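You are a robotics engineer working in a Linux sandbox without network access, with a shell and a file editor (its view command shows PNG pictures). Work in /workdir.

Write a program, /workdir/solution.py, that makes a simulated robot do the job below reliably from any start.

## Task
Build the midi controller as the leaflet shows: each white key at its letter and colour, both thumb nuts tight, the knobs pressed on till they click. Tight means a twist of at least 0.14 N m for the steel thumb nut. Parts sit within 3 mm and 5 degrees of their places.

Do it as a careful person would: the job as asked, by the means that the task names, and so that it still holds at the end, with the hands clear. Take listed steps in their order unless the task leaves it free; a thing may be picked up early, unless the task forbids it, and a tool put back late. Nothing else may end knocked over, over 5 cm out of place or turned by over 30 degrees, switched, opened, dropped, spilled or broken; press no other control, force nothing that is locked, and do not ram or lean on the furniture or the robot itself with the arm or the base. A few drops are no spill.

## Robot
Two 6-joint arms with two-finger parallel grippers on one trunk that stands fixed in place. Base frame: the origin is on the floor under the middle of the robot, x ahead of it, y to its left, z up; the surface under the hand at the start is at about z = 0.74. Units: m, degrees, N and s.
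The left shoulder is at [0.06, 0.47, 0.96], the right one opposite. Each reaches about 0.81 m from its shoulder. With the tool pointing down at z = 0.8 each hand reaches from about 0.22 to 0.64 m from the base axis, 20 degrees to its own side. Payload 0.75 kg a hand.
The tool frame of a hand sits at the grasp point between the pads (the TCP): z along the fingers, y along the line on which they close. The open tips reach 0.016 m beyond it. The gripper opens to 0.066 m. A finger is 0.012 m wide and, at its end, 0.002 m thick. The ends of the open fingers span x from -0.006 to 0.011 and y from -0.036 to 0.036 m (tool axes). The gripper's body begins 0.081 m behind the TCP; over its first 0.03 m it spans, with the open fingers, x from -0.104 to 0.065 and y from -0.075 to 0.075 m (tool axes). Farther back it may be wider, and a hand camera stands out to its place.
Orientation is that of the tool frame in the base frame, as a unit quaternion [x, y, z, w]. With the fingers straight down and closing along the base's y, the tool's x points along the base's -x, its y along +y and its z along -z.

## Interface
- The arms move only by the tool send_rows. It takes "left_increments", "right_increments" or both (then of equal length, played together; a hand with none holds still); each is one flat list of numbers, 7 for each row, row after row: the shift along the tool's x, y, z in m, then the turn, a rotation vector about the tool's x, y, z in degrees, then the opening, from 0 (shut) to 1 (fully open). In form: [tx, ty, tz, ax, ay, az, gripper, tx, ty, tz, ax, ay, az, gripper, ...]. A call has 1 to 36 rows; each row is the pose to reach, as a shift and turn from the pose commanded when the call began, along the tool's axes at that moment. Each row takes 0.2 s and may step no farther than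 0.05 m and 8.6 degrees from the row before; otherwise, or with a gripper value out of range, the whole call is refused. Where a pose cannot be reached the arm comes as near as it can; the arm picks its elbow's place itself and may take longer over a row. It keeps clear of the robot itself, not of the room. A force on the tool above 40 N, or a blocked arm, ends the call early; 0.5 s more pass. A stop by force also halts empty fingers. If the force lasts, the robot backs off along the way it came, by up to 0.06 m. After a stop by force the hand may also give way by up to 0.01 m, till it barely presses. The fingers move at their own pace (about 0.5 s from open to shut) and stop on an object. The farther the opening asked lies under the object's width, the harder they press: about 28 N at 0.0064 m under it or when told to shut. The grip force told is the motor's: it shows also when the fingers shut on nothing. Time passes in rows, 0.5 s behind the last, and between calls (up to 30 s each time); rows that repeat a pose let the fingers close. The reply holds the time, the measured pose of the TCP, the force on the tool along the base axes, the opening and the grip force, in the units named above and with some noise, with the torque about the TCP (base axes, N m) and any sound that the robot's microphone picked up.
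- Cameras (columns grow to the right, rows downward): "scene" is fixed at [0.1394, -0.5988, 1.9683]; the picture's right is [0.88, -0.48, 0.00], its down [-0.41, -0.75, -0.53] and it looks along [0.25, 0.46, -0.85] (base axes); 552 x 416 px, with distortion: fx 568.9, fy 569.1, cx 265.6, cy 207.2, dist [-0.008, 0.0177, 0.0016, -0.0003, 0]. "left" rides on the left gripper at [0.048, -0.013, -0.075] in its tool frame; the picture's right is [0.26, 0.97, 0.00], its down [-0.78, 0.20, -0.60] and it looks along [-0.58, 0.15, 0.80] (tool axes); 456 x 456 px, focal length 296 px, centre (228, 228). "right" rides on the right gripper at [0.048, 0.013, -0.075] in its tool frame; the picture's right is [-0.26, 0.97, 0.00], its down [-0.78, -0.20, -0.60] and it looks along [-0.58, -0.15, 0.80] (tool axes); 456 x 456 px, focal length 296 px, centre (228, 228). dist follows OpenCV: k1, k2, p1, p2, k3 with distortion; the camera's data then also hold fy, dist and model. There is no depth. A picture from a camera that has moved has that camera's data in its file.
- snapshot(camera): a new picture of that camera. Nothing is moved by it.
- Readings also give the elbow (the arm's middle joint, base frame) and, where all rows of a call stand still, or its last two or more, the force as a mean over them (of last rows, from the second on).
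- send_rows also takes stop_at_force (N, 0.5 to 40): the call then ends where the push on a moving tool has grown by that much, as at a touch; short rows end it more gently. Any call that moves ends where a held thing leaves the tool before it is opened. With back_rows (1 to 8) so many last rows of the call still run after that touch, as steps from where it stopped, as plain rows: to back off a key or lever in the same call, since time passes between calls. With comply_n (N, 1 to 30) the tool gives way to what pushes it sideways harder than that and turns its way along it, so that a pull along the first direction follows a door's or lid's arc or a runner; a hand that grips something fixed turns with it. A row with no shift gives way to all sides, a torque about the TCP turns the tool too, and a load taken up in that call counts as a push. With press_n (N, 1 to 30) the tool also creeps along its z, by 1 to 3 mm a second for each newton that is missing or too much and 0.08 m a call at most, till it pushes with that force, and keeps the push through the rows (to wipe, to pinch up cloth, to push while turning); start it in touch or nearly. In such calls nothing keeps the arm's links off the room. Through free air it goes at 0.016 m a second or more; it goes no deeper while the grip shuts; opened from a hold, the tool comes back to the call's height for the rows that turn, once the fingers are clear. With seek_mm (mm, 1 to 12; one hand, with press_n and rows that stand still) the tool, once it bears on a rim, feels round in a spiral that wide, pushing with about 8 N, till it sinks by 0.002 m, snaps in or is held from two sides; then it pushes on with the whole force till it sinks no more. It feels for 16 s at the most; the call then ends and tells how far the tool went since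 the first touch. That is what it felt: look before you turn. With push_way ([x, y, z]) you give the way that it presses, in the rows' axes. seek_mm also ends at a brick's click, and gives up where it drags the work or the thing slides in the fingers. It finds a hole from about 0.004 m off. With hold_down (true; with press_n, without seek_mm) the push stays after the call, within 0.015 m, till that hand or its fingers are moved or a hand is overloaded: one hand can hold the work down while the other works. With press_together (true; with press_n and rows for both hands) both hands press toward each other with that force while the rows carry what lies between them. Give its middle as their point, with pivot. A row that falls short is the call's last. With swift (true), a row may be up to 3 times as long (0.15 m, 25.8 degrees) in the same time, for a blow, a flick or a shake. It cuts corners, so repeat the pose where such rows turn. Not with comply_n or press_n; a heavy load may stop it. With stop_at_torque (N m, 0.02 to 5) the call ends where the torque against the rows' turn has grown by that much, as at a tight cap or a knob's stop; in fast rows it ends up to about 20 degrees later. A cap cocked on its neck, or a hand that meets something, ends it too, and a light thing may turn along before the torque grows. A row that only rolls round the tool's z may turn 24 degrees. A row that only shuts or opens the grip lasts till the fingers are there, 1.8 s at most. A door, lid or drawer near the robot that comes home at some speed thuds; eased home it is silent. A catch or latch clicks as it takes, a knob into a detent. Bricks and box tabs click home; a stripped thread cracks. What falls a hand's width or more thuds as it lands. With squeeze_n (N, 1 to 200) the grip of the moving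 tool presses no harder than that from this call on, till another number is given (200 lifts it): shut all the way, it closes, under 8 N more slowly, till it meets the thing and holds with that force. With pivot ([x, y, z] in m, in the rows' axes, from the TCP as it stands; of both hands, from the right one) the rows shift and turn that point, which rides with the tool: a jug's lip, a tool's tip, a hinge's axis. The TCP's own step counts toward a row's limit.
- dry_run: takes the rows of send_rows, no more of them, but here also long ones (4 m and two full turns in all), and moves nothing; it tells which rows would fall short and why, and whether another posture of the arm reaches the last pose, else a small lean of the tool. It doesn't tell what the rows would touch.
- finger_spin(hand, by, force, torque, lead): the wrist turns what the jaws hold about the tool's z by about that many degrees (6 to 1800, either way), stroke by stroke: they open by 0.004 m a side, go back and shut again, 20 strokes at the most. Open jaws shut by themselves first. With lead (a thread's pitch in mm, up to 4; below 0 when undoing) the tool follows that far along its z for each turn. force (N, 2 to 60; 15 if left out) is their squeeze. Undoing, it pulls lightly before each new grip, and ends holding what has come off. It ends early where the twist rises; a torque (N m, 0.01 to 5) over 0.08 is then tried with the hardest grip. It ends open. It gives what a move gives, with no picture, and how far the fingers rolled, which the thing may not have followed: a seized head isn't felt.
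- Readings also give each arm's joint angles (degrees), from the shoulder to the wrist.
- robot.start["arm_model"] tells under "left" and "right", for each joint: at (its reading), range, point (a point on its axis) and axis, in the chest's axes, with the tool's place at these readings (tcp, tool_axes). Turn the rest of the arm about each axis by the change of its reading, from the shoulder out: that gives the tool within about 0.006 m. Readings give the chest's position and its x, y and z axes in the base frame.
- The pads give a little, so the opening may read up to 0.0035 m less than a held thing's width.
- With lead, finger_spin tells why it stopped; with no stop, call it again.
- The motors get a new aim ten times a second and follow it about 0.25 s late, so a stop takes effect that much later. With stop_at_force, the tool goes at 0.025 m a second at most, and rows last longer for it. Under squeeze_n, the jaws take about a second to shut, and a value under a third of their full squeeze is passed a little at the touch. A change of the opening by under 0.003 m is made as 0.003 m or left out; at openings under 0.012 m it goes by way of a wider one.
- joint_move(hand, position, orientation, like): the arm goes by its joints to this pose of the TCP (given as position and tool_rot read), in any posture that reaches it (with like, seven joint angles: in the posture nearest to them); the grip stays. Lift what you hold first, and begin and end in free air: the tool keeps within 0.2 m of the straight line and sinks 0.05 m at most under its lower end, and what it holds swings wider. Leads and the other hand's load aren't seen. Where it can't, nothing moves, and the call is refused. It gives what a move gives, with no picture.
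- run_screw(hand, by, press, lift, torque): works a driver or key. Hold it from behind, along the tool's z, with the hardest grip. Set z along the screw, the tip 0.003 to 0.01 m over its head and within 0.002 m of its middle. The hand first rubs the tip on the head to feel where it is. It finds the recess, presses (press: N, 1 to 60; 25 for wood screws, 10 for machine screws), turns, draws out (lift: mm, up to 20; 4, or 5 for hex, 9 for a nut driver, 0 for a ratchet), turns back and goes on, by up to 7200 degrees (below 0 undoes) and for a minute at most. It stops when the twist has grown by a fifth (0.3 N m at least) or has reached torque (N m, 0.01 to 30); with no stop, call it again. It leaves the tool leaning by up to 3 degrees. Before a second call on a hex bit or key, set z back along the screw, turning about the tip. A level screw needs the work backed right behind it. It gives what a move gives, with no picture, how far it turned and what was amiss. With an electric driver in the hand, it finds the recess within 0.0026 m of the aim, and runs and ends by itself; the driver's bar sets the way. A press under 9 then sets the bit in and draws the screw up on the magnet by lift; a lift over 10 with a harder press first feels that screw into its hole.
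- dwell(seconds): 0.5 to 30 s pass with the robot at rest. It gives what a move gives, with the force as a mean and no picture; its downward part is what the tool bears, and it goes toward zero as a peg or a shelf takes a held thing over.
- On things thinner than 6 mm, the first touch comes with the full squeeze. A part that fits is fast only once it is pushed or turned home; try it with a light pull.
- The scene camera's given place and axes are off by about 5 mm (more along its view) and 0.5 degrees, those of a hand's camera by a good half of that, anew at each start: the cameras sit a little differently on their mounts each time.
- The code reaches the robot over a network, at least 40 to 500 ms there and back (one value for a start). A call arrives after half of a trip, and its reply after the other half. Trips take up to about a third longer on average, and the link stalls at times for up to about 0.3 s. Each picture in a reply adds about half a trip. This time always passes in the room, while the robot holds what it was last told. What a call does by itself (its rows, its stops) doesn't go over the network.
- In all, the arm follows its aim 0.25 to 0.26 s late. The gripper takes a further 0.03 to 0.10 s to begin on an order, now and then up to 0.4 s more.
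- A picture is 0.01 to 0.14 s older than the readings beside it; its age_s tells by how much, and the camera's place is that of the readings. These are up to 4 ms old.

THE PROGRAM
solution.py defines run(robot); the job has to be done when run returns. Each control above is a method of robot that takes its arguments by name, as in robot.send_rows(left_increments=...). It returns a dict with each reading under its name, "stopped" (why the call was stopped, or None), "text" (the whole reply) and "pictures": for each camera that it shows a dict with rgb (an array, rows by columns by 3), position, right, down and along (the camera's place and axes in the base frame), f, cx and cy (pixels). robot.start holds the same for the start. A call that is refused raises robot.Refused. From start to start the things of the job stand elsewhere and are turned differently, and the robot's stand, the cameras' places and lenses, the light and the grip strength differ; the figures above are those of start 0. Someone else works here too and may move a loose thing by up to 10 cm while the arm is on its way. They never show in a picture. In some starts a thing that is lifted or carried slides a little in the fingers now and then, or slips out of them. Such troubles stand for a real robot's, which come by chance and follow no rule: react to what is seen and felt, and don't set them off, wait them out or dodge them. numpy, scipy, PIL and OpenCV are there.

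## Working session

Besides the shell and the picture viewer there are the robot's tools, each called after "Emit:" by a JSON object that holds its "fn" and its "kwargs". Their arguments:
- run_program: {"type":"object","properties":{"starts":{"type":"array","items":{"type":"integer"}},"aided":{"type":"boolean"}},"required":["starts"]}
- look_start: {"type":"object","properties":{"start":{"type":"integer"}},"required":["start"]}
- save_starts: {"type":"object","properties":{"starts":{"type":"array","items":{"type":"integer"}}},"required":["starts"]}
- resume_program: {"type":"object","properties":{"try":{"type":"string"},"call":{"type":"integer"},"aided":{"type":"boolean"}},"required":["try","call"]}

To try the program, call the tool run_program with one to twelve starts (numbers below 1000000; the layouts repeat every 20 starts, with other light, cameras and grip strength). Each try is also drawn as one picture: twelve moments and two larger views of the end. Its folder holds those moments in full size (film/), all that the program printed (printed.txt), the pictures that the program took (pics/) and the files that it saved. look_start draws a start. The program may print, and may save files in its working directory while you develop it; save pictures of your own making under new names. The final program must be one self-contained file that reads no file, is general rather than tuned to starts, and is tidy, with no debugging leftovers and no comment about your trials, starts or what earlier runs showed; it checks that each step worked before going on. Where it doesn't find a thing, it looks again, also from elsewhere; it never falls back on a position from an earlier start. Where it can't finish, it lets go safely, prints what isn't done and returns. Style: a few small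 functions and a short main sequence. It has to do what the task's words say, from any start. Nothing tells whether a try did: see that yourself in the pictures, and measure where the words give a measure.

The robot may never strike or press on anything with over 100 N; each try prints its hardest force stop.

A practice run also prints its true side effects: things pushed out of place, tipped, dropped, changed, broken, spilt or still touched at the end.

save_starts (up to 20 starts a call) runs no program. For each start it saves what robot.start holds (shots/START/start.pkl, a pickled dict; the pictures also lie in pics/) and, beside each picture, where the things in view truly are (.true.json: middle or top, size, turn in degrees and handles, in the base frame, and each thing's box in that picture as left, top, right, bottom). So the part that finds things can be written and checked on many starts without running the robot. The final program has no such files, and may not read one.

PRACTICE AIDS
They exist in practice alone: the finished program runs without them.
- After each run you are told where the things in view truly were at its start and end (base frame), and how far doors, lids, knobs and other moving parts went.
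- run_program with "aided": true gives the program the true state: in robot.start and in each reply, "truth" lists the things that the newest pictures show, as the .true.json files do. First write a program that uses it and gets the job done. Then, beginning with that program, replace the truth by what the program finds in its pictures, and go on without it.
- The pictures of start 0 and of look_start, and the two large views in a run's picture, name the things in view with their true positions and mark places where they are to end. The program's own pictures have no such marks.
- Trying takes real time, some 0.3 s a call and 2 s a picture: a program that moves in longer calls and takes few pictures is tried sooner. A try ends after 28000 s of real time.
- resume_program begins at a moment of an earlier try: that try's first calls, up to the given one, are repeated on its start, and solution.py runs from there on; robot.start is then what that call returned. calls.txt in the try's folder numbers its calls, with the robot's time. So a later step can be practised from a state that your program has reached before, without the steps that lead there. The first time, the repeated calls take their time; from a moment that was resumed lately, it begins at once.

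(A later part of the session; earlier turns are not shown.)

```bash
cd /workdir; cat src/f_find.py
```

```text
# ---------------------------------------------------------------- finding things

# Hues against the mat: log(red / green) and log(blue / green).
HUES = {'mat': (0, 0), 'grey': (0.12, 0.11), 'wood': (0.32, -0.29), 'cheek': (0.38, -0.05), 'felt': (1.3, 0.15),
        'blue': (-0.16, 0.32), 'orange': (0.72, -1.05), 'green': (-0.7, -0.6)}
CELL = 2.0
GRID = np.dstack(np.meshgrid(np.arange(180, 800, CELL), np.arange(-700, 700, CELL), indexing='ij'))


def tint(view):
    """The picture as two hues and a brightness, all against the mat's colour."""
    if view.tints is None:
        logs = np.log((cv2.GaussianBlur(view.rgb, (0, 0), 1.0) + 4) / (view.arm.mat_colour + 4))
        view.tints = np.dstack([logs[..., 0] - logs[..., 1], logs[..., 2] - logs[..., 1], logs.mean(2)]).astype(np.float32)
        view.tints[(view.smooth.min(2) > 200) & (view.smooth.max(2) > 240), :2] = HUES['grey']  # overexposed
    return view.tints


def colour_masks(tints):
    nearest = norm(tints[..., None, :2] - np.array(list(HUES.values()), np.float32)).argmin(-1)
    masks = {name: nearest == k for k, name in enumerate(HUES)}
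    masks['bare'] = masks['mat'] | masks['wood'] | masks['cheek']
    masks['mat'] = masks['mat'] & (tints[..., 2] > -0.7)
    masks['white'] = masks['grey'] & (tints[..., 2] > 0.2)
    masks['dark'] = masks['grey'] & (tints[..., 2] < 0.1) | (tints[..., 2] < -0.85)
    masks['black'] = masks['dark'] | masks['grey'] & (tints[..., 2] < 0.85)
    masks['strip'] = masks['grey'] & (tints[..., 2] > -0.4) | masks['green']
    masks['table'] = (masks['wood'] | masks['cheek']) & (tints[..., 2] > -0.7)
    masks['steel'] = masks['grey'] & (tints[..., 2] > -1.1)
    masks['orange'] = masks['orange'] | (tints[..., 0] > 0.45) & (tints[..., 1] < -0.45)
    return masks


def floor_plan(views, z):
    """Colour masks of the table from above at height z, each spot from the view that shows it most steeply."""
    points = lifted(GRID.reshape(-1, 2), z)
    tints, best = np.zeros((len(points), 3), np.float32), np.full(len(points), 0.55)
    for view in views:
        steep = unit(view.camera[:3, 3] - points)[:, 2] * view.shows(points)
        uv = pixel(apply(inv(view.camera), points)).reshape(GRID.shape)
        better = steep > best
        tints[better], best[better] = view.colours(uv, tint(view)).reshape(-1, 3)[better], steep[better]
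    seen = (best > 0.55).reshape(GRID.shape[:2])
    return {name: mask & seen for name, mask in colour_masks(tints.reshape(seen.shape + (3,))).items()} | {'seen': seen}


def stencil(length, width, yaw):
    r = int(np.hypot(length, width) / 2 / CELL) + 6
    x, y = np.meshgrid(*[np.arange(-r, r + 1) * CELL] * 2, indexing='ij')
    c, s = np.cos(np.radians(yaw)), np.sin(np.radians(yaw))
    return np.maximum(abs(c * x + s * y) - length / 2, abs(c * y - s * x) - width / 2)


def bars(mask, clutter, length, width, count, zone=True):
    """Level poses of the patches in mask that look most like a bar of that size without clutter round it, best first."""
    best, angle = np.zeros(mask.shape, np.float32), np.zeros(mask.shape)
    for yaw in np.arange(0, 180, np.clip(600 / length, 4, 45)):
        outside = stencil(length, width, yaw)
        core, rim = outside <= 0, (outside > 5) & (outside < 12)
        score = cv2.filter2D(mask.astype(np.float32), -1, core / core.sum()) - cv2.filter2D(clutter.astype(np.float32), -1, rim / rim.sum())
        angle[score > best] = yaw
        best = np.maximum(best, score * zone)
    found = []
    while len(found) < count and best.max() > 0.2:
        i = np.unravel_index(best.argmax(), best.shape)
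        found.append(shift(*GRID[i]) @ turn('z', angle[i]))
        local = abs((GRID - GRID[i]) @ found[-1][:2, :2])
        best[(local[..., 0] < 0.6 * length + 4) & (local[..., 1] < 0.6 * width + 6)] = 0
    return found


def best_views(views, points, others, count):
    """The views that show these points best: whole, near and from above."""
    def worth(view):
        to = view.camera[:3, 3] - points.mean(0)
        return view.shows(points, others).mean() ** 2 * (0.3 + unit(to)[2]) / norm(to)
    near = [(worth(view), k) for k, view in enumerate(views) if norm(view.camera[:3, 3] - points.mean(0)) < 480]
    return [views[k] for value, k in sorted(near, reverse=True)[:count] if value > 0.25 * max(near)[0] > 0]


def tints_at(views, points, others):
    found = [view.colours(pixel(apply(inv(view.camera), points))[None], tint(view))[0][view.shows(points, others)] for view in views]
    return np.vstack(found)


def backdrop(view, points):
    """The spots of the table that the view shows behind these points."""
    eye = view.camera[:3, 3]
    return eye + (points - eye) * (eye[2] - TABLE_Z) / (eye[2] - points[:, 2:])


def stands_out(part, T, views, others):
    """How well the part at T is set off by bare table round it, from 0 to 1, as far as the table shows there."""
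    around = np.vstack([tints_at([view], backdrop(view, apply(T, part.halo)), [*others, (part.shape, T)]) for view in views])
    if len(around) < 0.15 * len(part.halo) * len(views):
        return 1
    return np.interp(colour_masks(around)['bare'].mean(), (0, 0.45, 0.85, 0.98), (0, 0.7, 0.75, 1))


def colour_match(part, T, views, others):
    """How well the colours agree with the part at T, from 0 to 1; a white key's label has to be its own."""
    tints = tints_at(views, apply(T, part.inside), others)
    if not len(tints):
        return 0
    masks = colour_masks(tints)
    match = min(1, masks['grey' if part.kind == 'white' else part.colour].mean() / {'nut': 0.4, 'knob': 0.5, 'black': 0.6}.get(part.kind, 0.75))
    if part.kind == 'black':
        match *= masks['felt'].mean() < 0.02
    if part.kind == 'strip':
        board = tints_at(views, apply(T, [(x, y, 2) for x in range(-85, 86, 10) for y in (-8.7, 8.7)]), others)
        match *= len(board) and np.mean(board[:, 0] < -0.15) > 0.3
    if part.kind == 'white':
        match *= np.interp(np.percentile(tints[:, 2], 75), (-0.5, 0.2), (0, 1))
        label = tints_at(views, apply(T, [(x, y, 15) for x in (-61, -58, -55) for y in (-4.4, 4.4)]), others) if T[2, 2] > 0.7 else ()
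        if len(label) > 2:
            hue = unit(np.median(label[:, :2], 0) - HUES['grey'])
            match *= 1 if hue @ unit(np.subtract(WHITE_KEYS[part.name[:-4]][1], HUES['grey'])) > 0.87 else 0.3
    return match


def refine(part, views, T, others, span=8, swing=8):
    """Fits the part near T. The result's score tells how surely it is there."""
    views = best_views(views, apply(T, part.inside), others, 3)
    if not views:
        return Fit(T)
    T = slide(views[0], part.shape, T, span, 0.1 if part.round else swing, others)
    found = fit(views, part.shape, T, T, (8, 8, 8, 12, 6 + 6 * part.round, 8), others, (7, 4, 3, 2))
    shown = max(view.shows(apply(found.T, part.inside), others).mean() for view in views)
    found.score = found.share * min(1, found.count / 40, shown / 0.5) * colour_match(part, found.T, views, others) * stands_out(part, found.T, views, others)
    return found


def resting(part, rest, ground):
    """The part turned by rest, with its middle over the origin and its lowest point at height ground."""
    return shift(*-apply(rest, part.middle)[:2], ground - apply(rest, part.corners)[:, 2].min()) @ rest


def propped(part, spot, rest, support):
    """The part turned by rest over a level spot, sloping lengthwise as it would come to lie on these heights."""
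    lying = resting(part, rest, 0)
    length, width, _ = np.ptp(apply(lying, part.corners), axis=0)
    under = np.array([(x, y, 0) for x in np.arange(2 - length / 2, length / 2 - 1, CELL) for y in (-0.2 * width, 0.2 * width)])
    tops = support[tuple(cells(apply(spot, under)).T)]
    height, _, slope = min(((tops + under[:, 0] * np.tan(np.radians(a))).max(), abs(a), a) for a in ((0,) if part.round else range(-30, 31, 2)))
    return shift(z=height) @ spot @ turn('y', slope) @ lying


def spot_under(part, T):
    return shift(*apply(T, part.middle)[:2]) @ turn('z', heading(T))


def best_of(fits):
    return max(fits, key=lambda found: found.score)


def identify(part, views, spots, others, ground):
    """The best fit of the part at these level spots. An unusual way of lying has to fit clearly better."""
    best, support = Fit(None), np.maximum(np.maximum(ground, TABLE_Z), heights(others))
    for rests, odds in RESTS[part.round]:
        if best.score > 0.85 * odds:
            break
        for spot, rest in itertools.product(spots, rests):
            for yaw in (0,) if part.round and abs(rest[2, 2]) > 0.99 else (0, 180):
                found = refine(part, views, propped(part, spot @ turn('z', yaw), rest, support), others)
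                # the dark floor along the table's edge looks much like a black key
                found.score *= odds * (part.kind != 'black' or on_table(ground, apply(found.T, part.middle), 10))
                best = best_of([best, found])
    return best


def patches(part, mask, clutter, count, zone=True):
    length, width, _ = np.ptp(part.corners, axis=0) * {'nut': 0.7, 'white': (1, 0.75, 1), 'strip': (1, 0.75, 1)}.get(part.kind, (1, 1.1, 1))
    return bars(mask, clutter, length, width, count, zone)


def search(part, views, plan, others, ground):
    """The best fit of the part on the table. Behind the mat, among the things that are no part of the kit, it has to fit better."""
    vacant = heights(others, 3) == 0
    mask = plan[part.colour] & vacant & (cv2.dilate(ground, np.ones((5, 5))) > 0)
    clutter = ~plan['bare'] & vacant & ((ground > 0) | ~plan['dark'])
    back = apply(inv(others[0][1]), lifted(GRID.reshape(-1, 2), MAT_Z))[:, 0].reshape(ground.shape) > 185
    best = Fit(None)
    for zone, odds in ((~back, 1), (back, 0.7)):
        if best.score < 0.85 * odds:
            found = identify(part, views, patches(part, mask, clutter, 10 if part.kind == 'white' else 6, zone), others, ground)
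            found.score *= odds
            best = best_of([best, found])
    return best


def changes(view, case, before, case_before):
    """Where on and beside the case the view differs from an earlier one that was taken from the same place."""
    points = apply(inv(case), lifted(GRID.reshape(-1, 2), MAT_Z + 35))
    shown, tints = (abs(points[:, :2] + (5, 0)) < (115, 145)).all(1), []
    for v, T in ((view, case), (before, case_before)):
        shown &= v.shows(apply(T, points))
        tints.append(v.colours(pixel(apply(inv(v.camera) @ T, points)).reshape(GRID.shape), tint(v)))
    now, then, near = *tints, np.ones((3, 3), np.uint8)
    now = now - np.median((now - then).reshape(-1, 3)[shown], axis=0)
    beyond = np.maximum(np.maximum(now - cv2.dilate(then, near), cv2.erode(then, near) - now), 0)
    changed = shown.reshape(GRID.shape[:2]) & (norm(beyond) > 0.15)
    return cv2.morphologyEx(changed.astype(np.uint8), cv2.MORPH_CLOSE, np.ones((5, 5), np.uint8)) > 0


def cells(points):
    return np.clip(((points[..., :2] - GRID[0, 0]) / CELL).round().astype(int), 0, np.array(GRID.shape[:2]) - 1)


def on_table(ground, point, margin):
    return bool(ground[tuple(cells(point[:2] + circle(0, 0, margin)).T)].all())


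def heights(things, margin=0):
    """The tops of these (shape, pose) pairs on the plan's grid; zero where there is none."""
    top = np.zeros(GRID.shape[:2], np.float32)
    blocks = [apply(T, corners) for shape, T in things for corners in shape.corners]
    for corners in sorted(blocks, key=lambda corners: corners[:, 2].max()):
        hull = cv2.convexHull(cells(corners)[:, ::-1].astype(np.int32))
        cv2.fillConvexPoly(top, hull, float(corners[:, 2].max()))
        if margin:
            cv2.polylines(top, [hull], True, float(corners[:, 2].max()), int(2 * margin / CELL))
    return top


def ground_plan(views):
    """Heights of the table and the mat on the plan's grid; zero where there is no table."""
    def solid(name, z):
        return cv2.morphologyEx(floor_plan(views, z)[name].astype(np.uint8), cv2.MORPH_OPEN, np.ones((5, 5), np.uint8))
    labels, stats = cv2.connectedComponentsWithStats(cv2.dilate(solid('mat', MAT_Z), np.ones((3, 3), np.uint8)))[1:3]
    large = np.isin(labels, 1 + np.flatnonzero(stats[1:, cv2.CC_STAT_AREA] > 0.2 * stats[1:, cv2.CC_STAT_AREA].max()))
    box = cv2.boxPoints(cv2.minAreaRect(np.argwhere(large)[:, ::-1].astype(np.int32))).round().astype(np.int32)
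    mat = cv2.fillConvexPoly(np.zeros(large.shape, np.uint8), box, 1)
    table = cv2.morphologyEx(solid('table', TABLE_Z) | mat, cv2.MORPH_CLOSE, np.ones((21, 21), np.uint8), borderValue=0)
    return np.where(mat, MAT_Z, table * TABLE_Z).astype(np.float32)


def spot_case(view, shape=CASE):
    """Finds the case in one picture by a wooden cheek, wherever it stands and however the camera is off."""
    def attempt(T, depth):
        T = pose(at=depth * unit(T[:3, 3] - view.camera[:3, 3])) @ T
        return fit([view], shape, slide(view, shape, T, 26, 9), T, (30, 30, 25, 8, 8, 8), (), (14, 8, 5, 3, 2))
    cheek, fits = floor_plan([view], MAT_Z + 32)['cheek'], [Fit(None)]
    starts = [shift(z=MAT_Z) @ bar @ turn('z', yaw) @ shift(4.5, STUD_Y * side)
              for bar in bars(cheek, cheek, 165, 26, 3) for yaw in (0, 180) for side in (-1, 1)]
    for _ in range(3):
        for depth, T in itertools.product((0, 35, -30), starts):
            fits.append(attempt(T, depth))
            if fits[-1].share > 0.75 and fits[-1].count > 150:
                return fits[-1]
        fits = sorted((found for found in fits if found.count > 150), key=lambda found: -found.share)
        starts = [found.T @ shift(y=y) for found in fits[:3] for y in (0, -PITCH, PITCH)]
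    return fits[0] if fits and fits[0].share > 0.66 else None


# ---------------------------------------------------------------- calibration


def solve_errors(arm, sightings, case):
    def misses(error):
        base, mount, zero = arm.corrections(error)
        return np.r_[np.hstack([weight @ gap(seen, inv(base @ forward(arm.side, q + zero) @ mount) @ case)
                                for q, seen, weight in sightings]), error / ERROR_SPREAD]
    solved = least_squares(misses, np.zeros(18), loss='soft_l1', f_scale=2, x_scale=ERROR_SPREAD)
    arm.base, arm.mount, arm.zero = arm.corrections(solved.x)
    arm.error = solved.x  # DEV
    return np.sqrt(np.mean(solved.fun ** 2))


def sighting(view, found):
    spread = np.linalg.inv(found.info + 1e-3 * np.eye(6)) + np.diag([0.1, 0.1, 0.1, 0.03, 0.03, 0.03]) ** 2
    return view.q, inv(view.camera) @ found.T, np.linalg.cholesky(np.linalg.inv(spread)).T


def mat_colour(view, case):
    """The mat's colour: its brightness beside the case, and its hue as it follows from the case's grey hinge bed."""
    def median(points):
        return np.median(view.colours(pixel(apply(inv(view.camera) @ case, points))[None])[0][view.shows(apply(case, points))], axis=0)
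    ring = median(lifted([(x, y) for x in range(-115, 111, 10) for y in range(-135, 136, 10) if abs(x + 5) > 95 or abs(y) > 130], 0))
    bed = (median(lifted([(54, y) for y in range(-85, 86, 2)], 19.4)) + 4) / np.exp([HUES['grey'][0], 0, HUES['grey'][1]])
    return bed / bed.mean() * (ring.mean() + 4) - 4


def first_sight(arm):
    for x, y in ((510, 30), (510, -100), (510, 200), (380, 30), (510, 380), (380, 250)):
        poses = viewpoints(arm, (x, -y * SIGN[arm.side], MAT_Z), 340, MAT_Z + 150, rolls=(0,))
        if poses:
            arm.travel(min(poses, key=lambda p: p[0])[1], MAT_Z + 150)
            view = arm.look()
            found = spot_case(view)
            if found:
                return view, found
    raise Stuck('the case is not to be seen')


def calibrate(arm, case=None):
    """Looks at the case with the wrist in many postures and solves for the arm's errors. Returns the case's pose."""
    view, found = first_sight(arm)
    if case is None:
        case = shift(*found.T[:2, 3], MAT_Z) @ turn('z', heading(found.T))
    sightings, colours = [sighting(view, found)], []
    solve_errors(arm, sightings, case)
    for k, roll in enumerate((0, 35, 70, 105, 60, 10, -35, -70, -110, -150, -175, -190)):
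        poses = viewpoints(arm, case[:3, 3] + (0, 0, 20), (250, 215)[k % 2], MAT_Z + 100, rolls=(-roll * SIGN[arm.side],))
        if not poses:
            continue
        arm.travel(min(poses, key=lambda p: p[0] / 100 + p[1][:2, 2] @ (np.cos(2.4 * k), np.sin(2.4 * k)))[1], MAT_Z + 100)
        view = arm.look()
        found = fit([view], CASE, slide(view, CASE, case, 20 if len(sightings) < 5 else 8, 4), case, (20, 20, 20, 4, 4, 4), (), (12, 6, 3, 2))
        if found.share < 0.65:
            found = spot_case(view) or found
        log(k, arm.q.round(), round(found.share, 2), int(found.count), gap(case, found.T).round(1))  # DEV
        if found.share > 0.65 and found.count > 150:
            sightings.append(sighting(view, found))
            colours.append(mat_colour(view, found.T))
            misfit = solve_errors(arm, sightings[len(sightings) > 3:], case)
    log('calibrated', len(sightings), round(misfit, 2), arm.error.round(1))  # DEV
    arm.mat_colour, arm.calibrated = np.nanmedian(colours, 0), True
    return case


def look_down(arm, target, distance=280, aside=0):
    """A picture of target, if the arm can take one: from as straight above as it gets, or leaning aside by this slope."""
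    floor = MAT_Z + 0.7 * distance - 60
    poses = [T for _, T in viewpoints(arm, target, distance, floor, (0,))]
    if not poses:
        return []
    eye = target + distance * unit((0, aside, 1))
    arm.grip = 0 if arm.held else FULL_OPENING
    arm.travel(min(poses, key=lambda T: 57 * norm((T @ arm.mount)[:3, 3] - eye) / distance + max(0, T[0, 3] - 520)), max(floor, MAT_Z + 85))
    return [arm.look()]


def sweep(arm, home, offset):
    """Pictures of the arm's half of the table."""
    spots = [(x, y) for x, way in ((30, 1), (-110, -1), (-240, 1)) for y in (20, 230, 440)[::way]]
    return [view for x, y in spots for view in look_down(arm, home[:3, 3] + (x + offset, -(y + 1.5 * offset) * SIGN[arm.side], 0))]
```

```bash
cd /workdir; cat src/g_bench.py src/h_plan.py
```

```text
# ---------------------------------------------------------------- what is known of the table


class Bench:
    def __init__(self, robot):
        self.robot, self.arms, self.parts = robot, [Arm(robot, side) for side in SIGN], kit()
        self.case = self.home = self.ground = self.before = None
        self.bare, self.offsets = np.zeros(GRID.shape[:2], bool), itertools.cycle((0, 25, -25))

    def others(self, part=None):
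        """The case with what is in it, then the parts that lie about, all but this part."""
        parts = [p for p in self.parts if p is not part and all(p is not arm.held for arm in self.arms)]
        return [(assembly(tuple(p for p in parts if p.seated)), self.case)] + [(p.shape, p.T) for p in parts if not p.seated and p.T is not None]

    def clear(self, shape, T, part=None, margin=1.0):
        """Whether the shape at T keeps off the ground and off everything but part."""
        skin = apply(T, shape.skin)
        ground = np.min([self.ground[tuple(cells(skin[:, :2] + doubt).T)] for doubt in circle(0, 0, 10, 4)], axis=0)
        return ((skin[:, 2] > ground + margin).all()
                and not any(shape.touches(other, inv(T) @ at, margin) for other, at in self.others(part)))

    def partner(self, arm):
        return self.arms[1 - self.arms.index(arm)]

    def use(self, arm):
        self.partner(arm).park()
        return arm

    def nearest_arm(self, point):
        return self.use(min(self.arms, key=lambda arm: norm(apply(arm.base, shoulder(arm.side)) - point)))

    def map(self, views):
        """The plan of the table in these views; notes where it is bare."""
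        plan = floor_plan(views, MAT_Z + 10)
        bare = np.where(self.ground == MAT_Z, plan['mat'], plan['table'] & (self.ground > 0))
        self.bare = np.where(plan['seen'], bare, self.bare)
        return plan

    def vacate(self, part):
        """Notes as bare the place that the part leaves, unless it lay on something."""
        corners = apply(part.T, part.corners)
        if corners[:, 2].min() < MAT_Z + 4:
            self.bare |= heights([(part.shape, part.T)], 8) > 0


PADS = shift(2.4, 0, 12)
HELD_SPREAD = np.array([2, 0.4, 2, 0.7, 3, 0.5])


def see_case(bench, views, part=None):
    """Corrects the case's pose by views of it. Returns whether it was there."""
    (shape, T), *others = bench.others(part)
    view = views[-1]
    if part is not None and part.T is not None:
        others.append((part.shape, view.tool @ view.arm.in_hand if part is view.arm.held else part.T))
    level, best = shift(*T[:2, 3], MAT_Z) @ turn('z', heading(T)), Fit(None)
    for span in (0, 12):
        if best.share < 0.65:
            start = slide(view, shape, level, span, 4, others) if span else level
            best = max(best, fit(views, shape, start, level, (5, 5, 1.5, 0.4, 0.4, 2), others, (10, 5, 3, 2)), key=lambda f: f.share)
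    log('  case', round(best.share, 2), int(best.count), None if best.T is None else (gap(T, best.T), round(best.T[2, 3] - MAT_Z, 1)))  # DEV
    if best.share > 0.42 and best.count > 25:
        bench.case = best.T
    return bench.case is best.T


def locate_case(bench, arm, part=None):
    """Looks for the case from above. Returns the view."""
    for dy in (0, 100, -100):
        for view in look_down(arm, bench.case[:3, 3] + (0, dy, 0), 280):
            if see_case(bench, [view], part):
                return view
            bench.case = getattr(spot_case(view, bench.others(part)[0][0]), 'T', bench.case)
            if see_case(bench, [view], part):
                return view
    raise Stuck('the case is not to be seen')


def remember(bench, arm):
    """Keeps a picture of the case as it is now, against which a thing that falls on it will show."""
    bench.before = locate_case(bench, arm), bench.case


def see_pin(bench, view, part):
    """Shifts the case so that the stud or shaft for the held part is just where the view shows it."""
    tip, held = bench.case @ part.seat @ shift(z=part.entry), [(part.shape, view.tool @ view.arm.in_hand)]
    fits = [fit([view], PINS[part.kind], tip @ shift(x, y), tip, (2, 2, 0.05, 0.05, 0.05, 0.05), held, (4, 3, 2)) for x, y in circle(0, 0, 1, 4)]
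    found = max(fits, key=lambda found: found.share)
    log('  pin', round(found.share, 2), int(found.count), gap(tip, found.T)[:2])  # DEV
    if found.share > 0.5:
        bench.case = pose(at=(found.T - tip)[:3, 3]) @ bench.case


def see_held(view):
    """Corrects the pose of the held part, which the pads leave free to slide and to pivot between them."""
    arm, best = view.arm, Fit(None)
    if arm.empty():
        raise Mishap(f'the {arm.held.name} is no longer in the fingers')
    for slip in sorted(itertools.product((0, -5, 5), (0, -5, 5), (0, -7, 7)), key=norm):
        start = view.tool @ PADS @ shift(slip[0], 0, slip[1]) @ turn('y', slip[2]) @ inv(PADS) @ arm.gripped
        found = fit([view], arm.held.shape, start, start, HELD_SPREAD, (), (8, 5, 3, 2), inv(arm.gripped) @ PADS)
        found.score = found.share - 0.025 * norm(slip)
        best = max(best, found, key=lambda f: f.score)
        if best.share > 0.62:
            break
    if best.share > 0.4:
        arm.in_hand = inv(view.tool) @ best.T
    moved = gap(PADS, arm.in_hand @ inv(arm.gripped) @ PADS)
    log('  held', round(best.share, 2), int(best.count), moved, 'w', round(arm.opening, 1))  # DEV
    if norm(moved / HELD_SPREAD) > 2:
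        arm.gripped = arm.in_hand
    return view.tool @ arm.in_hand


def levelled(part, T):
    """T without the slight roll or lean that a fit leaves in a thing which lies flat."""
    middle = pose(at=apply(T, part.middle))
    if part.round:
        lean = np.degrees(np.arccos(T[2, 2].clip(-1, 1)))
        flat = 90 * round(lean / 90)
        lean = flat if abs(lean - flat) < 17 else lean
        return middle @ turn('z', np.degrees(np.arctan2(T[1, 2], T[0, 2]))) @ turn('y', lean) @ pose(at=-part.middle)
    now = T[:3, min((1, 2), key=lambda k: abs(T[2, k]))]
    if abs(now[2]) > 0.1:
        return T
    return middle @ pose(Rotation.align_vectors([now * (1, 1, 0)], [now])[0].as_matrix()) @ inv(middle) @ T


def see_part(bench, view, part):
    """Fits the part near where it is thought to be."""
    others = bench.others(part)
    spread = ((6, 6, 2, 3, 2) if part.T[2, 2] > 0.7 else (5, 5, 5, 5, 5)) + (0.01 if part.round else 6,)
    fits = [fit([view], part.shape, T, part.T, spread, others, (8, 4, 3, 2)) for T in (part.T, slide(view, part.shape, part.T, 8, 0.1 if part.round else 6, others))]
    found = max(fits, key=lambda found: found.share)
    found.score = found.share * min(1, found.count / 15) * colour_match(part, found.T, [view], others) * stands_out(part, found.T, [view], others)
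    log('  part', part.name, round(found.score, 2), round(found.share, 2), int(found.count), gap(part.T, found.T))  # DEV
    return found


def seat_fit(bench, views, part):
    """Fits the part in its seat or just over it."""
    seat, others = bench.case @ part.seat, bench.others(part)
    spread = (0.7, 1.5 if part.kind == 'strip' else 0.7, 5, 1.5, 0.5 if part.round else 3, 0.5)
    starts = itertools.product({0, part.proud}, ((8, 5, 3, 2), (3, 2)))
    found = max((fit(views, part.shape, seat @ shift(z=z), seat, spread, others, reaches) for z, reaches in starts), key=lambda found: found.share)
    found.score = found.share * min(1, found.count / 12) * colour_match(part, found.T, views, others)
    log('  seat', part.name, round(found.score, 2), round(found.share, 2), int(found.count), (apply(inv(seat) @ found.T, part.holes) - part.holes).ravel())  # DEV
    return found


def sits(bench, part, found):
    """Whether this fit has the part in its seat."""
    T = inv(bench.case @ part.seat) @ found.T
    miss = apply(T, part.holes) - part.holes
    sure = found.score > {'white': 0.6, 'black': 0.33}.get(part.kind, 0.4)
    return sure and T[2, 2] > 0.98 and abs(miss[:, :2]).max() < 2.2 and miss[:, 2].max() < 3.7 + part.proud


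def inspect(bench, arm, part):
    """Makes sure, from near and from above, that the part is in its seat, and keeps a picture of the case as it is now."""
    near = arm.look()
    see_case(bench, [near], part)
    against_case = inv(bench.case) @ near.camera
    far = locate_case(bench, arm, part)
    near.camera = bench.case @ against_case
    found = seat_fit(bench, [near, far], part)
    [shot(view, [bench.others(part)[0], (part.shape, found.T)], 'in ' + part.name) for view in (near, far)]  # DEV
    if not sits(bench, part, found):
        raise Mishap(f'the {part.name} does not seem to sit right')
    part.T, part.seated, bench.before = found.T, True, (far, bench.case)


def look_closer(bench, part):
    """Looks from two sides at where the part seems to be. Returns whether it is there."""
    middle = apply(part.T, part.middle)
    arm = bench.nearest_arm(middle)
    views = [view for aside in (-0.4, 0.4) for view in look_down(arm, middle, 185, aside)]
    near = len(views) and CASE.touches(part.shape, inv(bench.case) @ part.T, 30) and see_case(bench, views, part)
    others = bench.others(part)
    found = best_of([refine(part, views, part.T, others), identify(part, views, [spot_under(part, part.T)], others, bench.ground)])
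    if near:
        seated = seat_fit(bench, views, part)
        part.seated = sits(bench, part, seated) and seated.score > found.score - 0.1 or sits(bench, part, found)
        found = seated if part.seated else found
    log('closer', part.name, part.seated, round(found.score, 2), found.T[:3, 3], found.T[:3, 2])  # DEV
    [shot(view, [(part.shape, found.T)], 'closer ' + part.name) for view in views]  # DEV
    part.T = levelled(part, found.T) if part.seated or found.score > 0.4 else None
    if part.seated:
        remember(bench, arm)
    return part.T is not None


def find(bench, part):
    """Looks for a part that has got away: in its seat, on the case and on the table round where it was last."""
    part.seated, arm = False, bench.use(bench.before[0].arm)
    arm.grip = FULL_OPENING
    arm.travel(bench.before[0].tool, MAT_Z + 140)
    view = arm.look()
    views = [view if see_case(bench, [view], part) else locate_case(bench, arm, part)]
    changed = changes(views[0], bench.case, *bench.before)
    spots = patches(part, changed, changed, 2)
    if part.T is not None:
        spots.append(spot_under(part, part.T))
        last = spots[-1][:3, 3] + (0, 0, MAT_Z)
        views += [view for dx in (20, -60) for view in look_down(bench.nearest_arm(last), last + (dx, 0, 0))]
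    others = bench.others(part)
    fits = [search(part, views, bench.map(views), others, bench.ground), identify(part, views, spots, others, bench.ground), seat_fit(bench, views[:1], part)]
    log('find', part.name, [(round(f.score, 2), None if f.T is None else f.T[:3, 3].round()) for f in fits], len(spots))  # DEV
    save('find%d' % bench.robot.n, dict(views=[pack(v) for v in views], before=pack(bench.before[0]), case_before=bench.before[1], state=state_of(bench), part=bench.parts.index(part), truth=bench.robot.truth))  # DEV
    for found in sorted(fits, key=lambda found: -found.score):
        part.T = found.T
        if found.score > 0.25 and look_closer(bench, part):
            return
    part.T = None


def spot_all(bench, views):
    """Finds the loose parts in these views: those that have stayed where they were, then the clear ones, then the rest.
    Returns those that need a closer look."""
    plan, doubtful = bench.map(views), []
    loose = sorted((part for part in bench.parts if not part.seated), key=lambda part: -np.ptp(part.corners, axis=0)[0])
    for part in loose:
        if part.T is not None and refine(part, views, part.T, bench.others(part)).score < 0.4:
            part.T = None
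    for sure, part in itertools.product((0.55, 0.25), loose):
        if part.T is None:
            found = search(part, views, plan, bench.others(part), bench.ground)
            log('spot', part.name, round(found.score, 2), None if found.T is None else (found.T[:3, 3], found.T[:3, 2]))  # DEV
            if found.score > sure:
                part.T = levelled(part, found.T)
                if found.score < 0.55 or part.T[2, 2] < 0.9:
                    doubtful.append(part)
    return doubtful


def survey(bench):
    """Looks over the whole table, each time from other places, and more closely at what is in doubt."""
    views, offset = [], next(bench.offsets)
    for arm in bench.arms:
        if not arm.calibrated:
            bench.case = bench.home = calibrate(bench.use(arm), bench.home)
        views += sweep(bench.use(arm), bench.home, offset)
    if bench.ground is None:
        bench.ground = ground_plan(views)
    save('survey%d' % offset, dict(case=bench.case, views=[pack(v) for v in views]))  # DEV
    for part in spot_all(bench, views):
        look_closer(bench, part)


# ---------------------------------------------------------------- choosing grips


def strain(stretches, spare=14):
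    """The cost of reaching this far, with so much of the arm's length kept for corrections."""
    return np.where(stretches < FULL_STRETCH - spare, np.maximum(stretches - 545, 0) ** 2 / 1500, np.inf)


def stance(bench, arm, part, tool, width, T, drop=0, spare=14, rough=False):
    """The best way to have the tool (in the part's frame) on the part at T, or up to drop over it: the cost and the part's pose.
    With rough, the hand may lean against the part's own axes and the fingertips may graze what lies beside it."""
    def cost(S):
        U = T @ S @ tool
        return strain(stretch(arm.side, inv(arm.base) @ U), spare) + 8 * U[2, 1] ** 2 + (arm.joints(U)[5] / 400) ** 2 + 10 * (1 - S[2, 2])
    pads = pose(at=(tool @ PADS)[:3, 3])
    leans = [pads @ turn('x', angle) @ inv(pads) for angle in (-26, -13, 13, 26) if rough and not part.round]
    ways = [(cost(S), T @ S) for S in part.turns + leans if (T @ S @ tool)[2, 2] < -0.55]
    for price, way in sorted(ways, key=lambda way: way[0]):
        if price < 8 and arm.reaches(way @ tool):
            for z in np.arange(0, drop + 0.1, 1.0):
                if bench.clear(hand_shape(round(width + 7)), shift(z=z + 3 * rough) @ way @ tool, part, 1 - 2 * rough):
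                    return price + 0.05 * z, shift(z=z) @ way
    return np.inf, None


def holds(bench, part, T, drop=0, rough=False):
    """The cost of each arm and grip that can hold the part at T."""
    costs = {(arm, grip): stance(bench, arm, part, grip.T, grip.width, T, drop, rough=rough)[0] + grip.cost / 2
             for arm in bench.arms for grip in part.grips}
    return {hold: cost for hold, cost in costs.items() if np.isfinite(cost)}


def free_spots(bench, part, rest):
    """Poses in which the part, turned by rest, would lie on bare, even ground with room round it."""
    taken, (length, width, _) = heights(bench.others(part), 2) > 0, np.ptp(part.corners, axis=0)
    bare = cv2.morphologyEx(bench.bare.astype(np.uint8), cv2.MORPH_CLOSE, np.ones((2, 2), np.uint8)) > 0
    if part.T is not None and apply(part.T, part.corners)[:, 2].min() < MAT_Z + 4:
        bare |= heights([(part.shape, part.T)], 4) > 0
    spots, margin = [], 4 if rest[2, 2] > 0.9 else 25
    for yaw, z in itertools.product(range(0, 360, 15 if not part.round else 360 if rest[2, 2] > 0.9 else 45), (MAT_Z, TABLE_Z)):
        room, foot = stencil(length, width + 8, yaw) < 5, stencil(0.7 * length + 2 * margin, width + 2 * margin, yaw) < 0
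        free = cv2.erode((~taken & (bare | (bench.ground < z))).astype(np.uint8), room.astype(np.uint8), borderValue=0)
        free &= cv2.erode((bench.ground == z).astype(np.uint8), foot.astype(np.uint8), borderValue=0)
        free &= cv2.erode((bench.ground <= z).astype(np.uint8), room.astype(np.uint8))
        lying = turn('z', yaw) @ resting(part, rest, z)
        spots += [shift(x, y) @ lying for x, y in GRID[::4, ::4][free[::4, ::4] > 0]]
    return np.array(spots).reshape(-1, 4, 4)


def reach_costs(part, spots, options):
    """For each spot, what each of the options (arm and grip, with a cost of its own) would cost there, going by reach alone."""
    costs = np.full((len(spots), len(options)), np.inf)
    for k, ((arm, grip), cost) in enumerate(options.items()):
        for tool in (S @ grip.T for S in part.turns):
            if (spots[0] @ tool)[2, 2] < -0.55 and abs(spots[0] @ tool)[2, 1] < 0.2:
                stretches = norm(spots[:, :3] @ tool @ (0, 0, -HAND, 1) - apply(arm.base, shoulder(arm.side)))
                costs[:, k] = np.minimum(costs[:, k], cost + strain(stretches + 2))
    return costs


def stopover(bench, part, stages, liking, rest=np.eye(4), drop=0):
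    """A free spot that suits one hold of each stage, and the hold of the first stage for it."""
    spots = free_spots(bench, part, rest)
    if not len(spots) or not all(stages):
        return None
    costs = [reach_costs(part, spots, options) for options in stages]
    total = sum(c.min(1) for c in costs) + liking(spots[:, :3, 3])
    for radius in range(18, 120, 2):
        k = total.argmin()
        if not np.isfinite(total[k]):
            break
        chosen = [next((hold for hold in (list(options)[i] for i in np.argsort(c[k])[:40] if np.isfinite(c[k, i]))
                        if stance(bench, hold[0], part, hold[1].T, hold[1].width + 4, spots[k], drop)[1] is not None), None)
                  for options, c in zip(stages, costs)]
        if all(chosen):
            return *chosen[0], spots[k]
        total[(norm(spots[:, :3, 3] - spots[k, :3, 3]) < radius) & (spots[:, :3, 1] @ spots[k, :3, 1] > 0.93)] = np.inf
    return None


def lay_down(bench, part, takes):
    """A move that lays a round part on its side where a hand can then stand it up."""
    onward = {(arm, grip): grip.cost for arm in bench.arms for grip in part.grips if grip.upright}
    return stopover(bench, part, [takes, onward], lambda at: norm(at[:, :2] - (370, 0)) / 100, turn('y', 90))


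def meeting(bench, giver, part, tool, width):
    """A pose of the part in the air where the other hand can take it by its top from the giver, and that hand's grip."""
    taker = bench.partner(giver)
    grips = [grip for grip in part.grips if grip.upright and apply(grip.T, HAND_POINTS[:4])[:, 2].min() > 25]
    for grip in sorted(grips, key=lambda grip: abs(grip.T[:3, 2] @ tool[:3, 2]) + grip.cost / 4):
        other, a, b = shift(z=-5) @ grip.T, tool[:3, 2], grip.T[:3, 2]
        if abs(a @ b) < 0.5 and not hand_shape(round(width)).touches(hand_shape(round(grip.width + 12)), inv(tool) @ other, 10):
            turned = pose(Rotation.align_vectors([(0, 0, -1), (0, SIGN[giver.side], 0)], [a + b, a - b])[0].as_matrix())
            T = shift(350, 0, MAT_Z + 100) @ turned @ pose(at=-(tool + other)[:3, 3] / 2)
            T = shift(z=max(0, MAT_Z + 75 - apply(T, part.corners)[:, 2].min())) @ T
            if giver.reaches(T @ tool, 10) and taker.reaches(T @ other, 10):
                return T, other, grip.width
    return None


def best_move(bench, part, takes, puts):
    for slack in ({'black': 1, 'nut': 1, 'knob': 1}.get(part.kind, 2), np.inf):
        good = {hold: cost for hold, cost in puts.items() if cost < min(puts.values()) + slack}
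        direct = [hold for hold in takes if hold in good]
        if direct:
            return *min(direct, key=lambda hold: takes[hold] + good[hold]), 'seat'
        move = stopover(bench, part, [takes, good], lambda at: norm(at - bench.case[:3, 3]) / 200)
        if move:
            return move
    if part.round:
        return lay_down(bench, part, takes)
    return next(((arm, grip, 'hand') for arm, grip in sorted(takes, key=takes.get) if meeting(bench, arm, part, grip.T, grip.width)), None)


def plan_move(bench, part):
    """The next move on the part's way to its seat: the arm, the grip and the goal, which is the seat, a spot on the table
    where it changes grips, or the other hand."""
    puts = {hold: cost for hold, cost in holds(bench, part, bench.case @ part.seat, part.drop).items() if hold[1].upright}
    if not puts:
        raise Mishap(f'the place of the {part.name} is out of reach')
    return best_move(bench, part, holds(bench, part, part.T), puts) or best_move(bench, part, holds(bench, part, part.T, rough=True), puts)


def plan_shove(bench, part):
    """An arm, a pose of its shut fingers behind the part, and a level shift by which they push it to where it can be gripped."""
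    for wanted, distance, angle in itertools.product((20, 1), (30, 55, 80), range(0, 360, 45 if part.round else 90)):
        way = spot_under(part, part.T) @ turn('z', angle)
        rear, _, low = apply(inv(way) @ part.T, part.corners).min(0)
        there, push = pose(at=distance * way[:3, 0]) @ part.T, (distance + 12) * way[:3, 0]
        if not (on_table(bench.ground, apply(there, part.middle), 25) and bench.clear(part.shape, shift(z=4) @ there, part, -2)
                and len(holds(bench, part, there, rough=True)) >= wanted):
            continue
        for pitch, yaw, flip, arm in itertools.product((0, 15, 30, 40), range(0, 360, 30), (1, 0), bench.arms):
            start = way @ shift(rear - 12, 0, low + 4) @ turn('z', yaw) @ Grip((0, 0, 0), 0, pitch, flip).T
            tools = [pose(at=share * push) @ start for share in (0, 0.5, 1)]
            if all(arm.reaches(tool, 12) and bench.clear(hand_shape(0), tool, part if k else None, -2) for k, tool in enumerate(tools)):
                return arm, start, push
    raise Mishap(f'there is no way to bring the {part.name} to its place')


def plan_aside(bench, part, case):
    """The move that takes the part to one side of the table, if possible to where it is handy for the case at that pose."""
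    def liking(at):
        return abs(abs(at[:, 1]) - 370) / 40 + abs(at[:, 0] - 420) / 100
    takes = holds(bench, part, part.T) or holds(bench, part, part.T, rough=True)
    return stopover(bench, part, [takes, holds(bench, part, case @ part.seat)], liking) or stopover(bench, part, [takes], liking)
```

```bash
cd /workdir; cat src/i_hands.py src/j_fasten.py
```

```text
# ---------------------------------------------------------------- taking and placing

TIPS = [(2.4, -10, 16.5), (2.4, 10, 16.5)]


def above(tool, height):
    """The tool raised by height, in the plane between its fingers."""
    return tool @ pose(at=height * unit(tool[2, :3] * (1, 0, 1)))


def behind(tool, distance):
    return tool @ shift(z=-distance)


def vantage(goal):
    """A pose from which the camera shows what the fingers would have at goal."""
    return behind(above(goal, 40), 30)


def reach_in(arm, goal, way=above):
    """Lines the fingers up a little short of goal and takes them straight in. Returns the aim that has them there."""
    arm.follow(arm.line(way(goal, 34)), rest=1)
    aim = way(arm.settle(way(goal, 20), TIPS, 1.2), -20)
    arm.glide(aim)
    return aim


def close_on(arm, goal, width, way=above, play=7):
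    """Brings the fingers round something of this width at goal and shuts them."""
    arm.grip = width + play
    reach_in(arm, goal, way)
    arm.set_grip(0)
    log('  grip', round(arm.opening, 1), gap(goal, arm.tool()))  # DEV
    if abs(arm.opening - width) > 3.6:
        arm.set_grip(width + play)
        arm.follow(arm.line(way(goal, 34)))
        raise Mishap('the fingers missed')


def pinched(arm, T, tool):
    """Where in the hand a part is that lay at T and was to be gripped by tool: the jaws centre it, but leave the rest."""
    return PADS @ inv(tool @ PADS @ step(gap(tool @ PADS, inv(T) @ arm.tool() @ PADS) * (1, 0, 1, 0, 1, 0)))


def fetch(bench, arm, part, grip):
    ways = (stance(bench, arm, part, grip.T, grip.width, part.T, rough=rough)[1] for rough in (False, True))
    S = inv(part.T) @ next(way for way in ways if way is not None)
    arm.grip = FULL_OPENING
    arm.travel(vantage(part.T @ S @ grip.T))
    view = arm.look()
    found = see_part(bench, view, part)
    shot(view, [(part.shape, found.T)], 'fetch ' + part.name)  # DEV
    if found.score < 0.33:
        raise Mishap(f'the {part.name} is not where it was')
    part.T = min((levelled(part, found.T) @ spun for spun in part.turns), key=lambda T: norm(gap(part.T, T)[3:]))
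    close_on(arm, shift(z=-2 * (part.kind == 'strip')) @ part.T @ S @ grip.T, grip.width)
    arm.take(part, pinched(arm, part.T @ S, grip.T))
    bench.vacate(part)
    arm.rise(35)


def let_go(arm, way=above):
    """Opens the fingers a little and takes them away to where the camera shows the part."""
    tool, arm.held = arm.tool(), None
    arm.set_grip(arm.opening + 5.5)
    arm.glide(way(tool, 20))
    arm.grip = FULL_OPENING
    arm.follow(arm.line(behind(way(tool, 40), 30)), rest=2)


def set_down(bench, arm, spot):
    part = arm.held
    spot = stance(bench, arm, part, inv(arm.in_hand), arm.width, spot, 6, 0)[1]
    if spot is None:
        raise Mishap(f'the {part.name} cannot be put down as it is held')
    arm.travel(shift(z=35) @ spot @ inv(arm.in_hand))
    see_held(arm.look())
    arm.glide(shift(z=-8.5) @ arm.settle(shift(z=8) @ spot @ inv(arm.in_hand), TIPS, 2.5))
    part.T = spot
    let_go(arm)
    view = arm.look()
    found = see_part(bench, view, part)
    shot(view, [(part.shape, found.T)], 'down ' + part.name)  # DEV
    if found.score < 0.45:
        raise Mishap(f'the {part.name} is not where it was put')
    part.T = levelled(part, found.T)


def hand_over(bench, giver):
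    """Passes the held part to the other hand, which takes it by its top."""
    part, taker = giver.held, bench.partner(giver)
    plan = meeting(bench, giver, part, inv(giver.in_hand), giver.width)
    if plan is None:
        raise Mishap(f'the {part.name} cannot be passed on as it is held')
    T, tool, width = plan
    giver.travel(T @ inv(giver.in_hand), MAT_Z + 70)
    T = see_held(giver.look())
    taker.grip = width + 25
    taker.travel(behind(T @ tool, 55), MAT_Z + 70)
    view, hand = taker.look(), [(hand_shape(round(giver.width)), giver.tool())]
    starts = [T @ shift(x, y) for x in (0, -6, 6) for y in (0, -4, 4, -8, 8)]
    found = max((fit([view], part.shape, start, T, (5, 5, 3, 2, 2, 2), hand) for start in starts), key=lambda found: found.share)
    log('  handover', round(found.share, 2), int(found.count), gap(T, found.T))  # DEV
    shot(view, [(part.shape, found.T)], 'hand ' + part.name)  # DEV
    if found.share < 0.4:
        raise Mishap(f'the {part.name} is not held as it seemed')
    close_on(taker, found.T @ tool, width, behind, 12)
    taker.take(part, pinched(taker, found.T, tool))
    let_go(giver, behind)
    giver.park()


def shove(bench, part):
    """Pushes a part that the fingers cannot get round to where they can."""
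    arm, tool, push = plan_shove(bench, part)
    log('MOVE shove', part.name, arm.side, tool[:3, 3], tool[:3, 2], push)  # DEV
    arm.grip = 0
    bench.use(arm).travel(above(tool, 50))
    aim = reach_in(arm, tool)
    for share in np.linspace(0, 1, 7)[1:]:
        arm.glide(pose(at=share * push) @ aim)
        log('  shove', arm.tool()[:3, 3], arm.force)  # DEV
    arm.rise(35)
    part.T = pose(at=push - 10 * unit(push)) @ part.T
    find(bench, part)


def way_in(bench, arm, part):
    """The part's poses in the case's frame from just over its pins down to where it is let go."""
    end = stance(bench, arm, part, inv(arm.in_hand), arm.width, bench.case @ part.seat, part.drop + 3, 0)[1]
    if end is None:
        raise Mishap(f'the {part.name} cannot be put in as it is held')
    end = inv(bench.case) @ end
    seat = shift(z=part.seat[2, 3] - end[2, 3]) @ end
    end = shift(z=max(end[2, 3] - seat[2, 3] + (part.kind == 'white'), part.proud - 1)) @ seat
    if part.kind != 'strip':
        return [shift(z=part.entry + z) @ seat for z in (2.5, -2.5)] + [end]
    low = min((-1, 1), key=lambda s: stretch(arm.side, bench.case @ seat @ turn('y', 12 * s) @ inv(arm.in_hand)))
    ways = [[seat @ shift(0.5 * s * (tilt > 5), 0, z + 94 * np.sin(np.radians(tilt))) @ turn('y', tilt * s)
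             for tilt, z in ((12, 16), (12, 3), (9, 2), (6, 2), (3, 2))] + [end] for s in (low, -low)]
    return next((way for way in ways if bench.clear(hand_shape(round(arm.width)), bench.case @ way[1] @ inv(arm.in_hand), part)), ways[0])


def line_up(bench, arm, part, offset):
    """Brings the held part over its seat, going by pictures. Returns its way in and the aim that has it at the way's start."""
    over = bench.case @ way_in(bench, arm, part)[0] @ inv(arm.in_hand)
    arm.travel(behind(over, 35) if part.round else shift(z=22) @ over, MAT_Z + 75)
    for again in (False,) if part.round else (False, True):
        view = arm.look()
        see_held(view)
        if not see_case(bench, [view], part):
            shot(view, [bench.others(part)[0], (part.shape, view.tool @ arm.in_hand)], 'LOST ' + part.name)  # DEV
            locate_case(bench, arm, part)
            return None, None
        if part.round:
            see_pin(bench, view, part)
        way = [bench.case @ shift(*offset) @ T for T in way_in(bench, arm, part)]
        holes = apply(arm.in_hand, part.holes)
        miss = apply(view.tool, holes) - apply(way[0], part.holes)
        log('  miss', miss.ravel())  # DEV
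        shot(view, [bench.others(part)[0], (part.shape, view.tool @ arm.in_hand)] + ([(PINS[part.kind], bench.case @ part.seat @ shift(z=part.entry))] if part.round else []), 'hover ' + part.name)  # DEV
        if not again or norm(miss * (1, 1, 0.3)).max() > 0.7:
            aim = arm.settle(way[0] @ inv(arm.in_hand), holes, 0.55)
    return way, aim


def lower_in(arm, part, way, aim):
    """Lowers the held part along its way and trims its place. Returns how far it stays above the way's end."""
    def miss():
        return apply(arm.tool() @ arm.in_hand, part.holes) - apply(T, part.holes)
    trim = aim @ arm.in_hand @ inv(way[0])
    for T in way[1:]:
        aim = pose(at=apply(trim, way[0][:3, 3]) - way[0][:3, 3]) @ pose(trim[:3, :3] @ T[:3, :3], T[:3, 3]) @ inv(arm.in_hand)
        arm.glide(aim)
        log('  sink', miss().ravel(), arm.force)  # DEV
    view = arm.look()
    see_held(view)
    log('  end', miss().ravel(), 'drop', T[2, 3] - MAT_Z - part.seat[2, 3])  # DEV
    shot(view, [(part.shape, view.tool @ arm.in_hand)], 'end ' + part.name)  # DEV
    for _ in range(0 if part.round else 3):
        if miss()[:, 2].max() < 7 and abs(miss()[-1, :2]).max() > 0.8:
            aim = shift(*-0.7 * miss()[-1, :2]) @ aim
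            arm.glide(aim)
            log('  trim', miss().ravel(), arm.force)  # DEV
    return miss()[:, 2].max()


def install(bench, arm):
    part = arm.held
    for attempt, offset in enumerate([(0, 0), (0, 0), *circle(0, 0, 1.2, 6)[[3, 0, 2, 5, 4, 1]]][:8 if part.round else 4]):
        way, aim = line_up(bench, arm, part, offset)
        if way and lower_in(arm, part, way, aim) < (9 if attempt and part.kind == 'black' else 4.5 - part.proud / 5):
            break
        arm.rise(15)
    else:
        raise Mishap(f'the {part.name} does not go down')
    part.T = arm.tool() @ arm.in_hand
    let_go(arm)
    inspect(bench, arm, part)


# ---------------------------------------------------------------- nuts and knobs

# The wrist's friction reads as 0.09 N m, so this reading means a twist well over the 0.14 N m that are asked for.
TIGHT = 0.26


def best_stroke(bench, nut):
    """The arm and the longest run of tool poses, in the nut's seat, that turn it clockwise."""
    seat, runs = bench.case @ nut.seat, []
    for arm, pitch, flip in itertools.product(bench.arms, range(0, 46, 5), (0, 1)):
        grip, run = Grip((pitch / 14, 0, 6), 20, pitch, flip).T, []
        for yaw in np.arange(360, -360, -7.5):
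            tool = turn('z', yaw) @ grip
            q = arm.joints(seat @ tool)
            fine = arm.reaches(seat @ tool, 11) and abs(q[3]) < 60 and q[4] > 20 and abs(q[5]) < 160
            if run and abs(q[5] - arm.joints(seat @ run[-1])[5]) > 90:
                run = []
            run = run + [tool] if fine and bench.clear(hand_shape(31), seat @ tool, nut) else []
            runs.append((min(len(run), 25) - pitch / 7, arm, run[-25:]))
    _, arm, run = max(runs, key=lambda run: run[0])
    if len(run) < 5:
        raise Stuck(f'the {nut.name} is out of reach')
    return arm, run


def turn_once(arm, stroke):
    """Grips the nut, turns it through the stroke or till it resists, and goes back. Returns the last twist in N m and two views."""
    arm.glide(stroke[0])
    arm.set_grip(0)
    log('  turn', round(arm.opening, 1), end=' ')  # DEV
    for k in range(1, len(stroke), 3):
        arm.follow([arm.joints(tool) for tool in stroke[k:k + 3]])
        twist = arm.reply[arm.side + '_moment'][2]
        log(twist, end=' ')  # DEV
        if twist > TIGHT:
            break
    log(round(arm.opening, 1), gap(stroke[min(k + 2, len(stroke) - 1)] @ PADS, arm.tool() @ PADS)[:3])  # DEV
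    arm.set_grip(31)
    return twist, views_along(arm, stroke[k::-1])


def views_along(arm, tools):
    """Pictures from where the hand is and from the last of these poses."""
    first = arm.look()
    arm.follow([arm.joints(tool) for tool in tools], rest=2)
    return [first, arm.look()]


def standing(bench, views, part):
    """Sees where a nut or knob stands. Returns its height over its seat."""
    see_case(bench, views, part)
    seat = bench.case @ part.seat
    starts = [seat @ shift(z=z) for z in (0, 3, 6)] + [part.T]
    found = max((fit(views, part.shape, T, seat, (1.5, 1.5, 8, 0.5, 0.5, 9), bench.others(part), (5, 3, 2)) for T in starts), key=lambda found: found.share)
    log('  stands', round(found.share, 2), gap(seat, found.T)[:3])  # DEV
    if found.share < 0.35:
        raise Mishap(f'the {part.name} is not to be seen in its place')
    part.T = pose(seat[:3, :3], found.T[:3, 3])
    return gap(seat, found.T)[2]


def tighten(bench, nut):
    """Turns the nut down till it has resisted two strokes in a row."""
    arm, stroke = best_stroke(bench, nut)
    log('STROKE', arm.side, len(stroke), stroke[0][:3, 2], 't', arm.reply['clock'])  # DEV
    over = [shift(z=25) @ bench.case @ nut.seat @ tool for tool in stroke[:14]]
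    arm.grip = 45
    bench.use(arm).travel(over[-1])
    twists, height = [0], standing(bench, views_along(arm, over[::-1]), nut)
    arm.grip = 31
    arm.follow(arm.line(shift(z=-height) @ nut.T @ stroke[0], 8))
    while not nut.fast and len(twists) * len(stroke) < 600:
        twist, views = turn_once(arm, [shift(z=-height) @ nut.T @ tool for tool in stroke])
        twists.append(twist)
        height = standing(bench, views, nut)
        nut.fast = height < 2 and min(twists[-2:]) > TIGHT
    shot(views[-1], [bench.others(nut)[0], (nut.shape, nut.T)], 'tight ' + nut.name)  # DEV
    arm.rise(40)
    print(f'{nut.name}: twist {max(twists):.2f} N m')


def press(bench, knob):
    """Grips the knob where it stands and presses harder and harder till it clicks."""
    seat = bench.case @ knob.seat
    options = holds(bench, knob, seat)
    arm, grip = min(options, key=lambda hold: options[hold] + 4 * hold[1].T[2, 2])
    tool = inv(seat) @ stance(bench, arm, knob, grip.T, grip.width, seat)[1] @ grip.T
    arm.grip = FULL_OPENING
    bench.use(arm).travel(vantage(seat @ tool))
    height = standing(bench, [arm.look()], knob)
    close_on(arm, shift(z=2 - height) @ knob.T @ tool, grip.width)
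    goal = arm.tool()
    for force in np.arange(1, 12, 1.5):
        arm.push(goal, force)
        log('  press', force, (arm.tool() @ PADS - goal @ PADS)[:3, 3], arm.force, arm.q - arm.joints(goal))  # DEV
        home = any(sound in arm.reply['text'] for sound in ('snap', 'click')) or norm(arm.force) > 29
        if home or arm.tool()[2, 3] < goal[2, 3] - 8:
            break
    arm.push(arm.tool(), 0)
    let_go(arm)
    view = arm.look()
    knob.fast = standing(bench, [view], knob) < 4 and home
    shot(view, [bench.others(knob)[0], (knob.shape, knob.T)], 'pressed ' + knob.name)  # DEV
```

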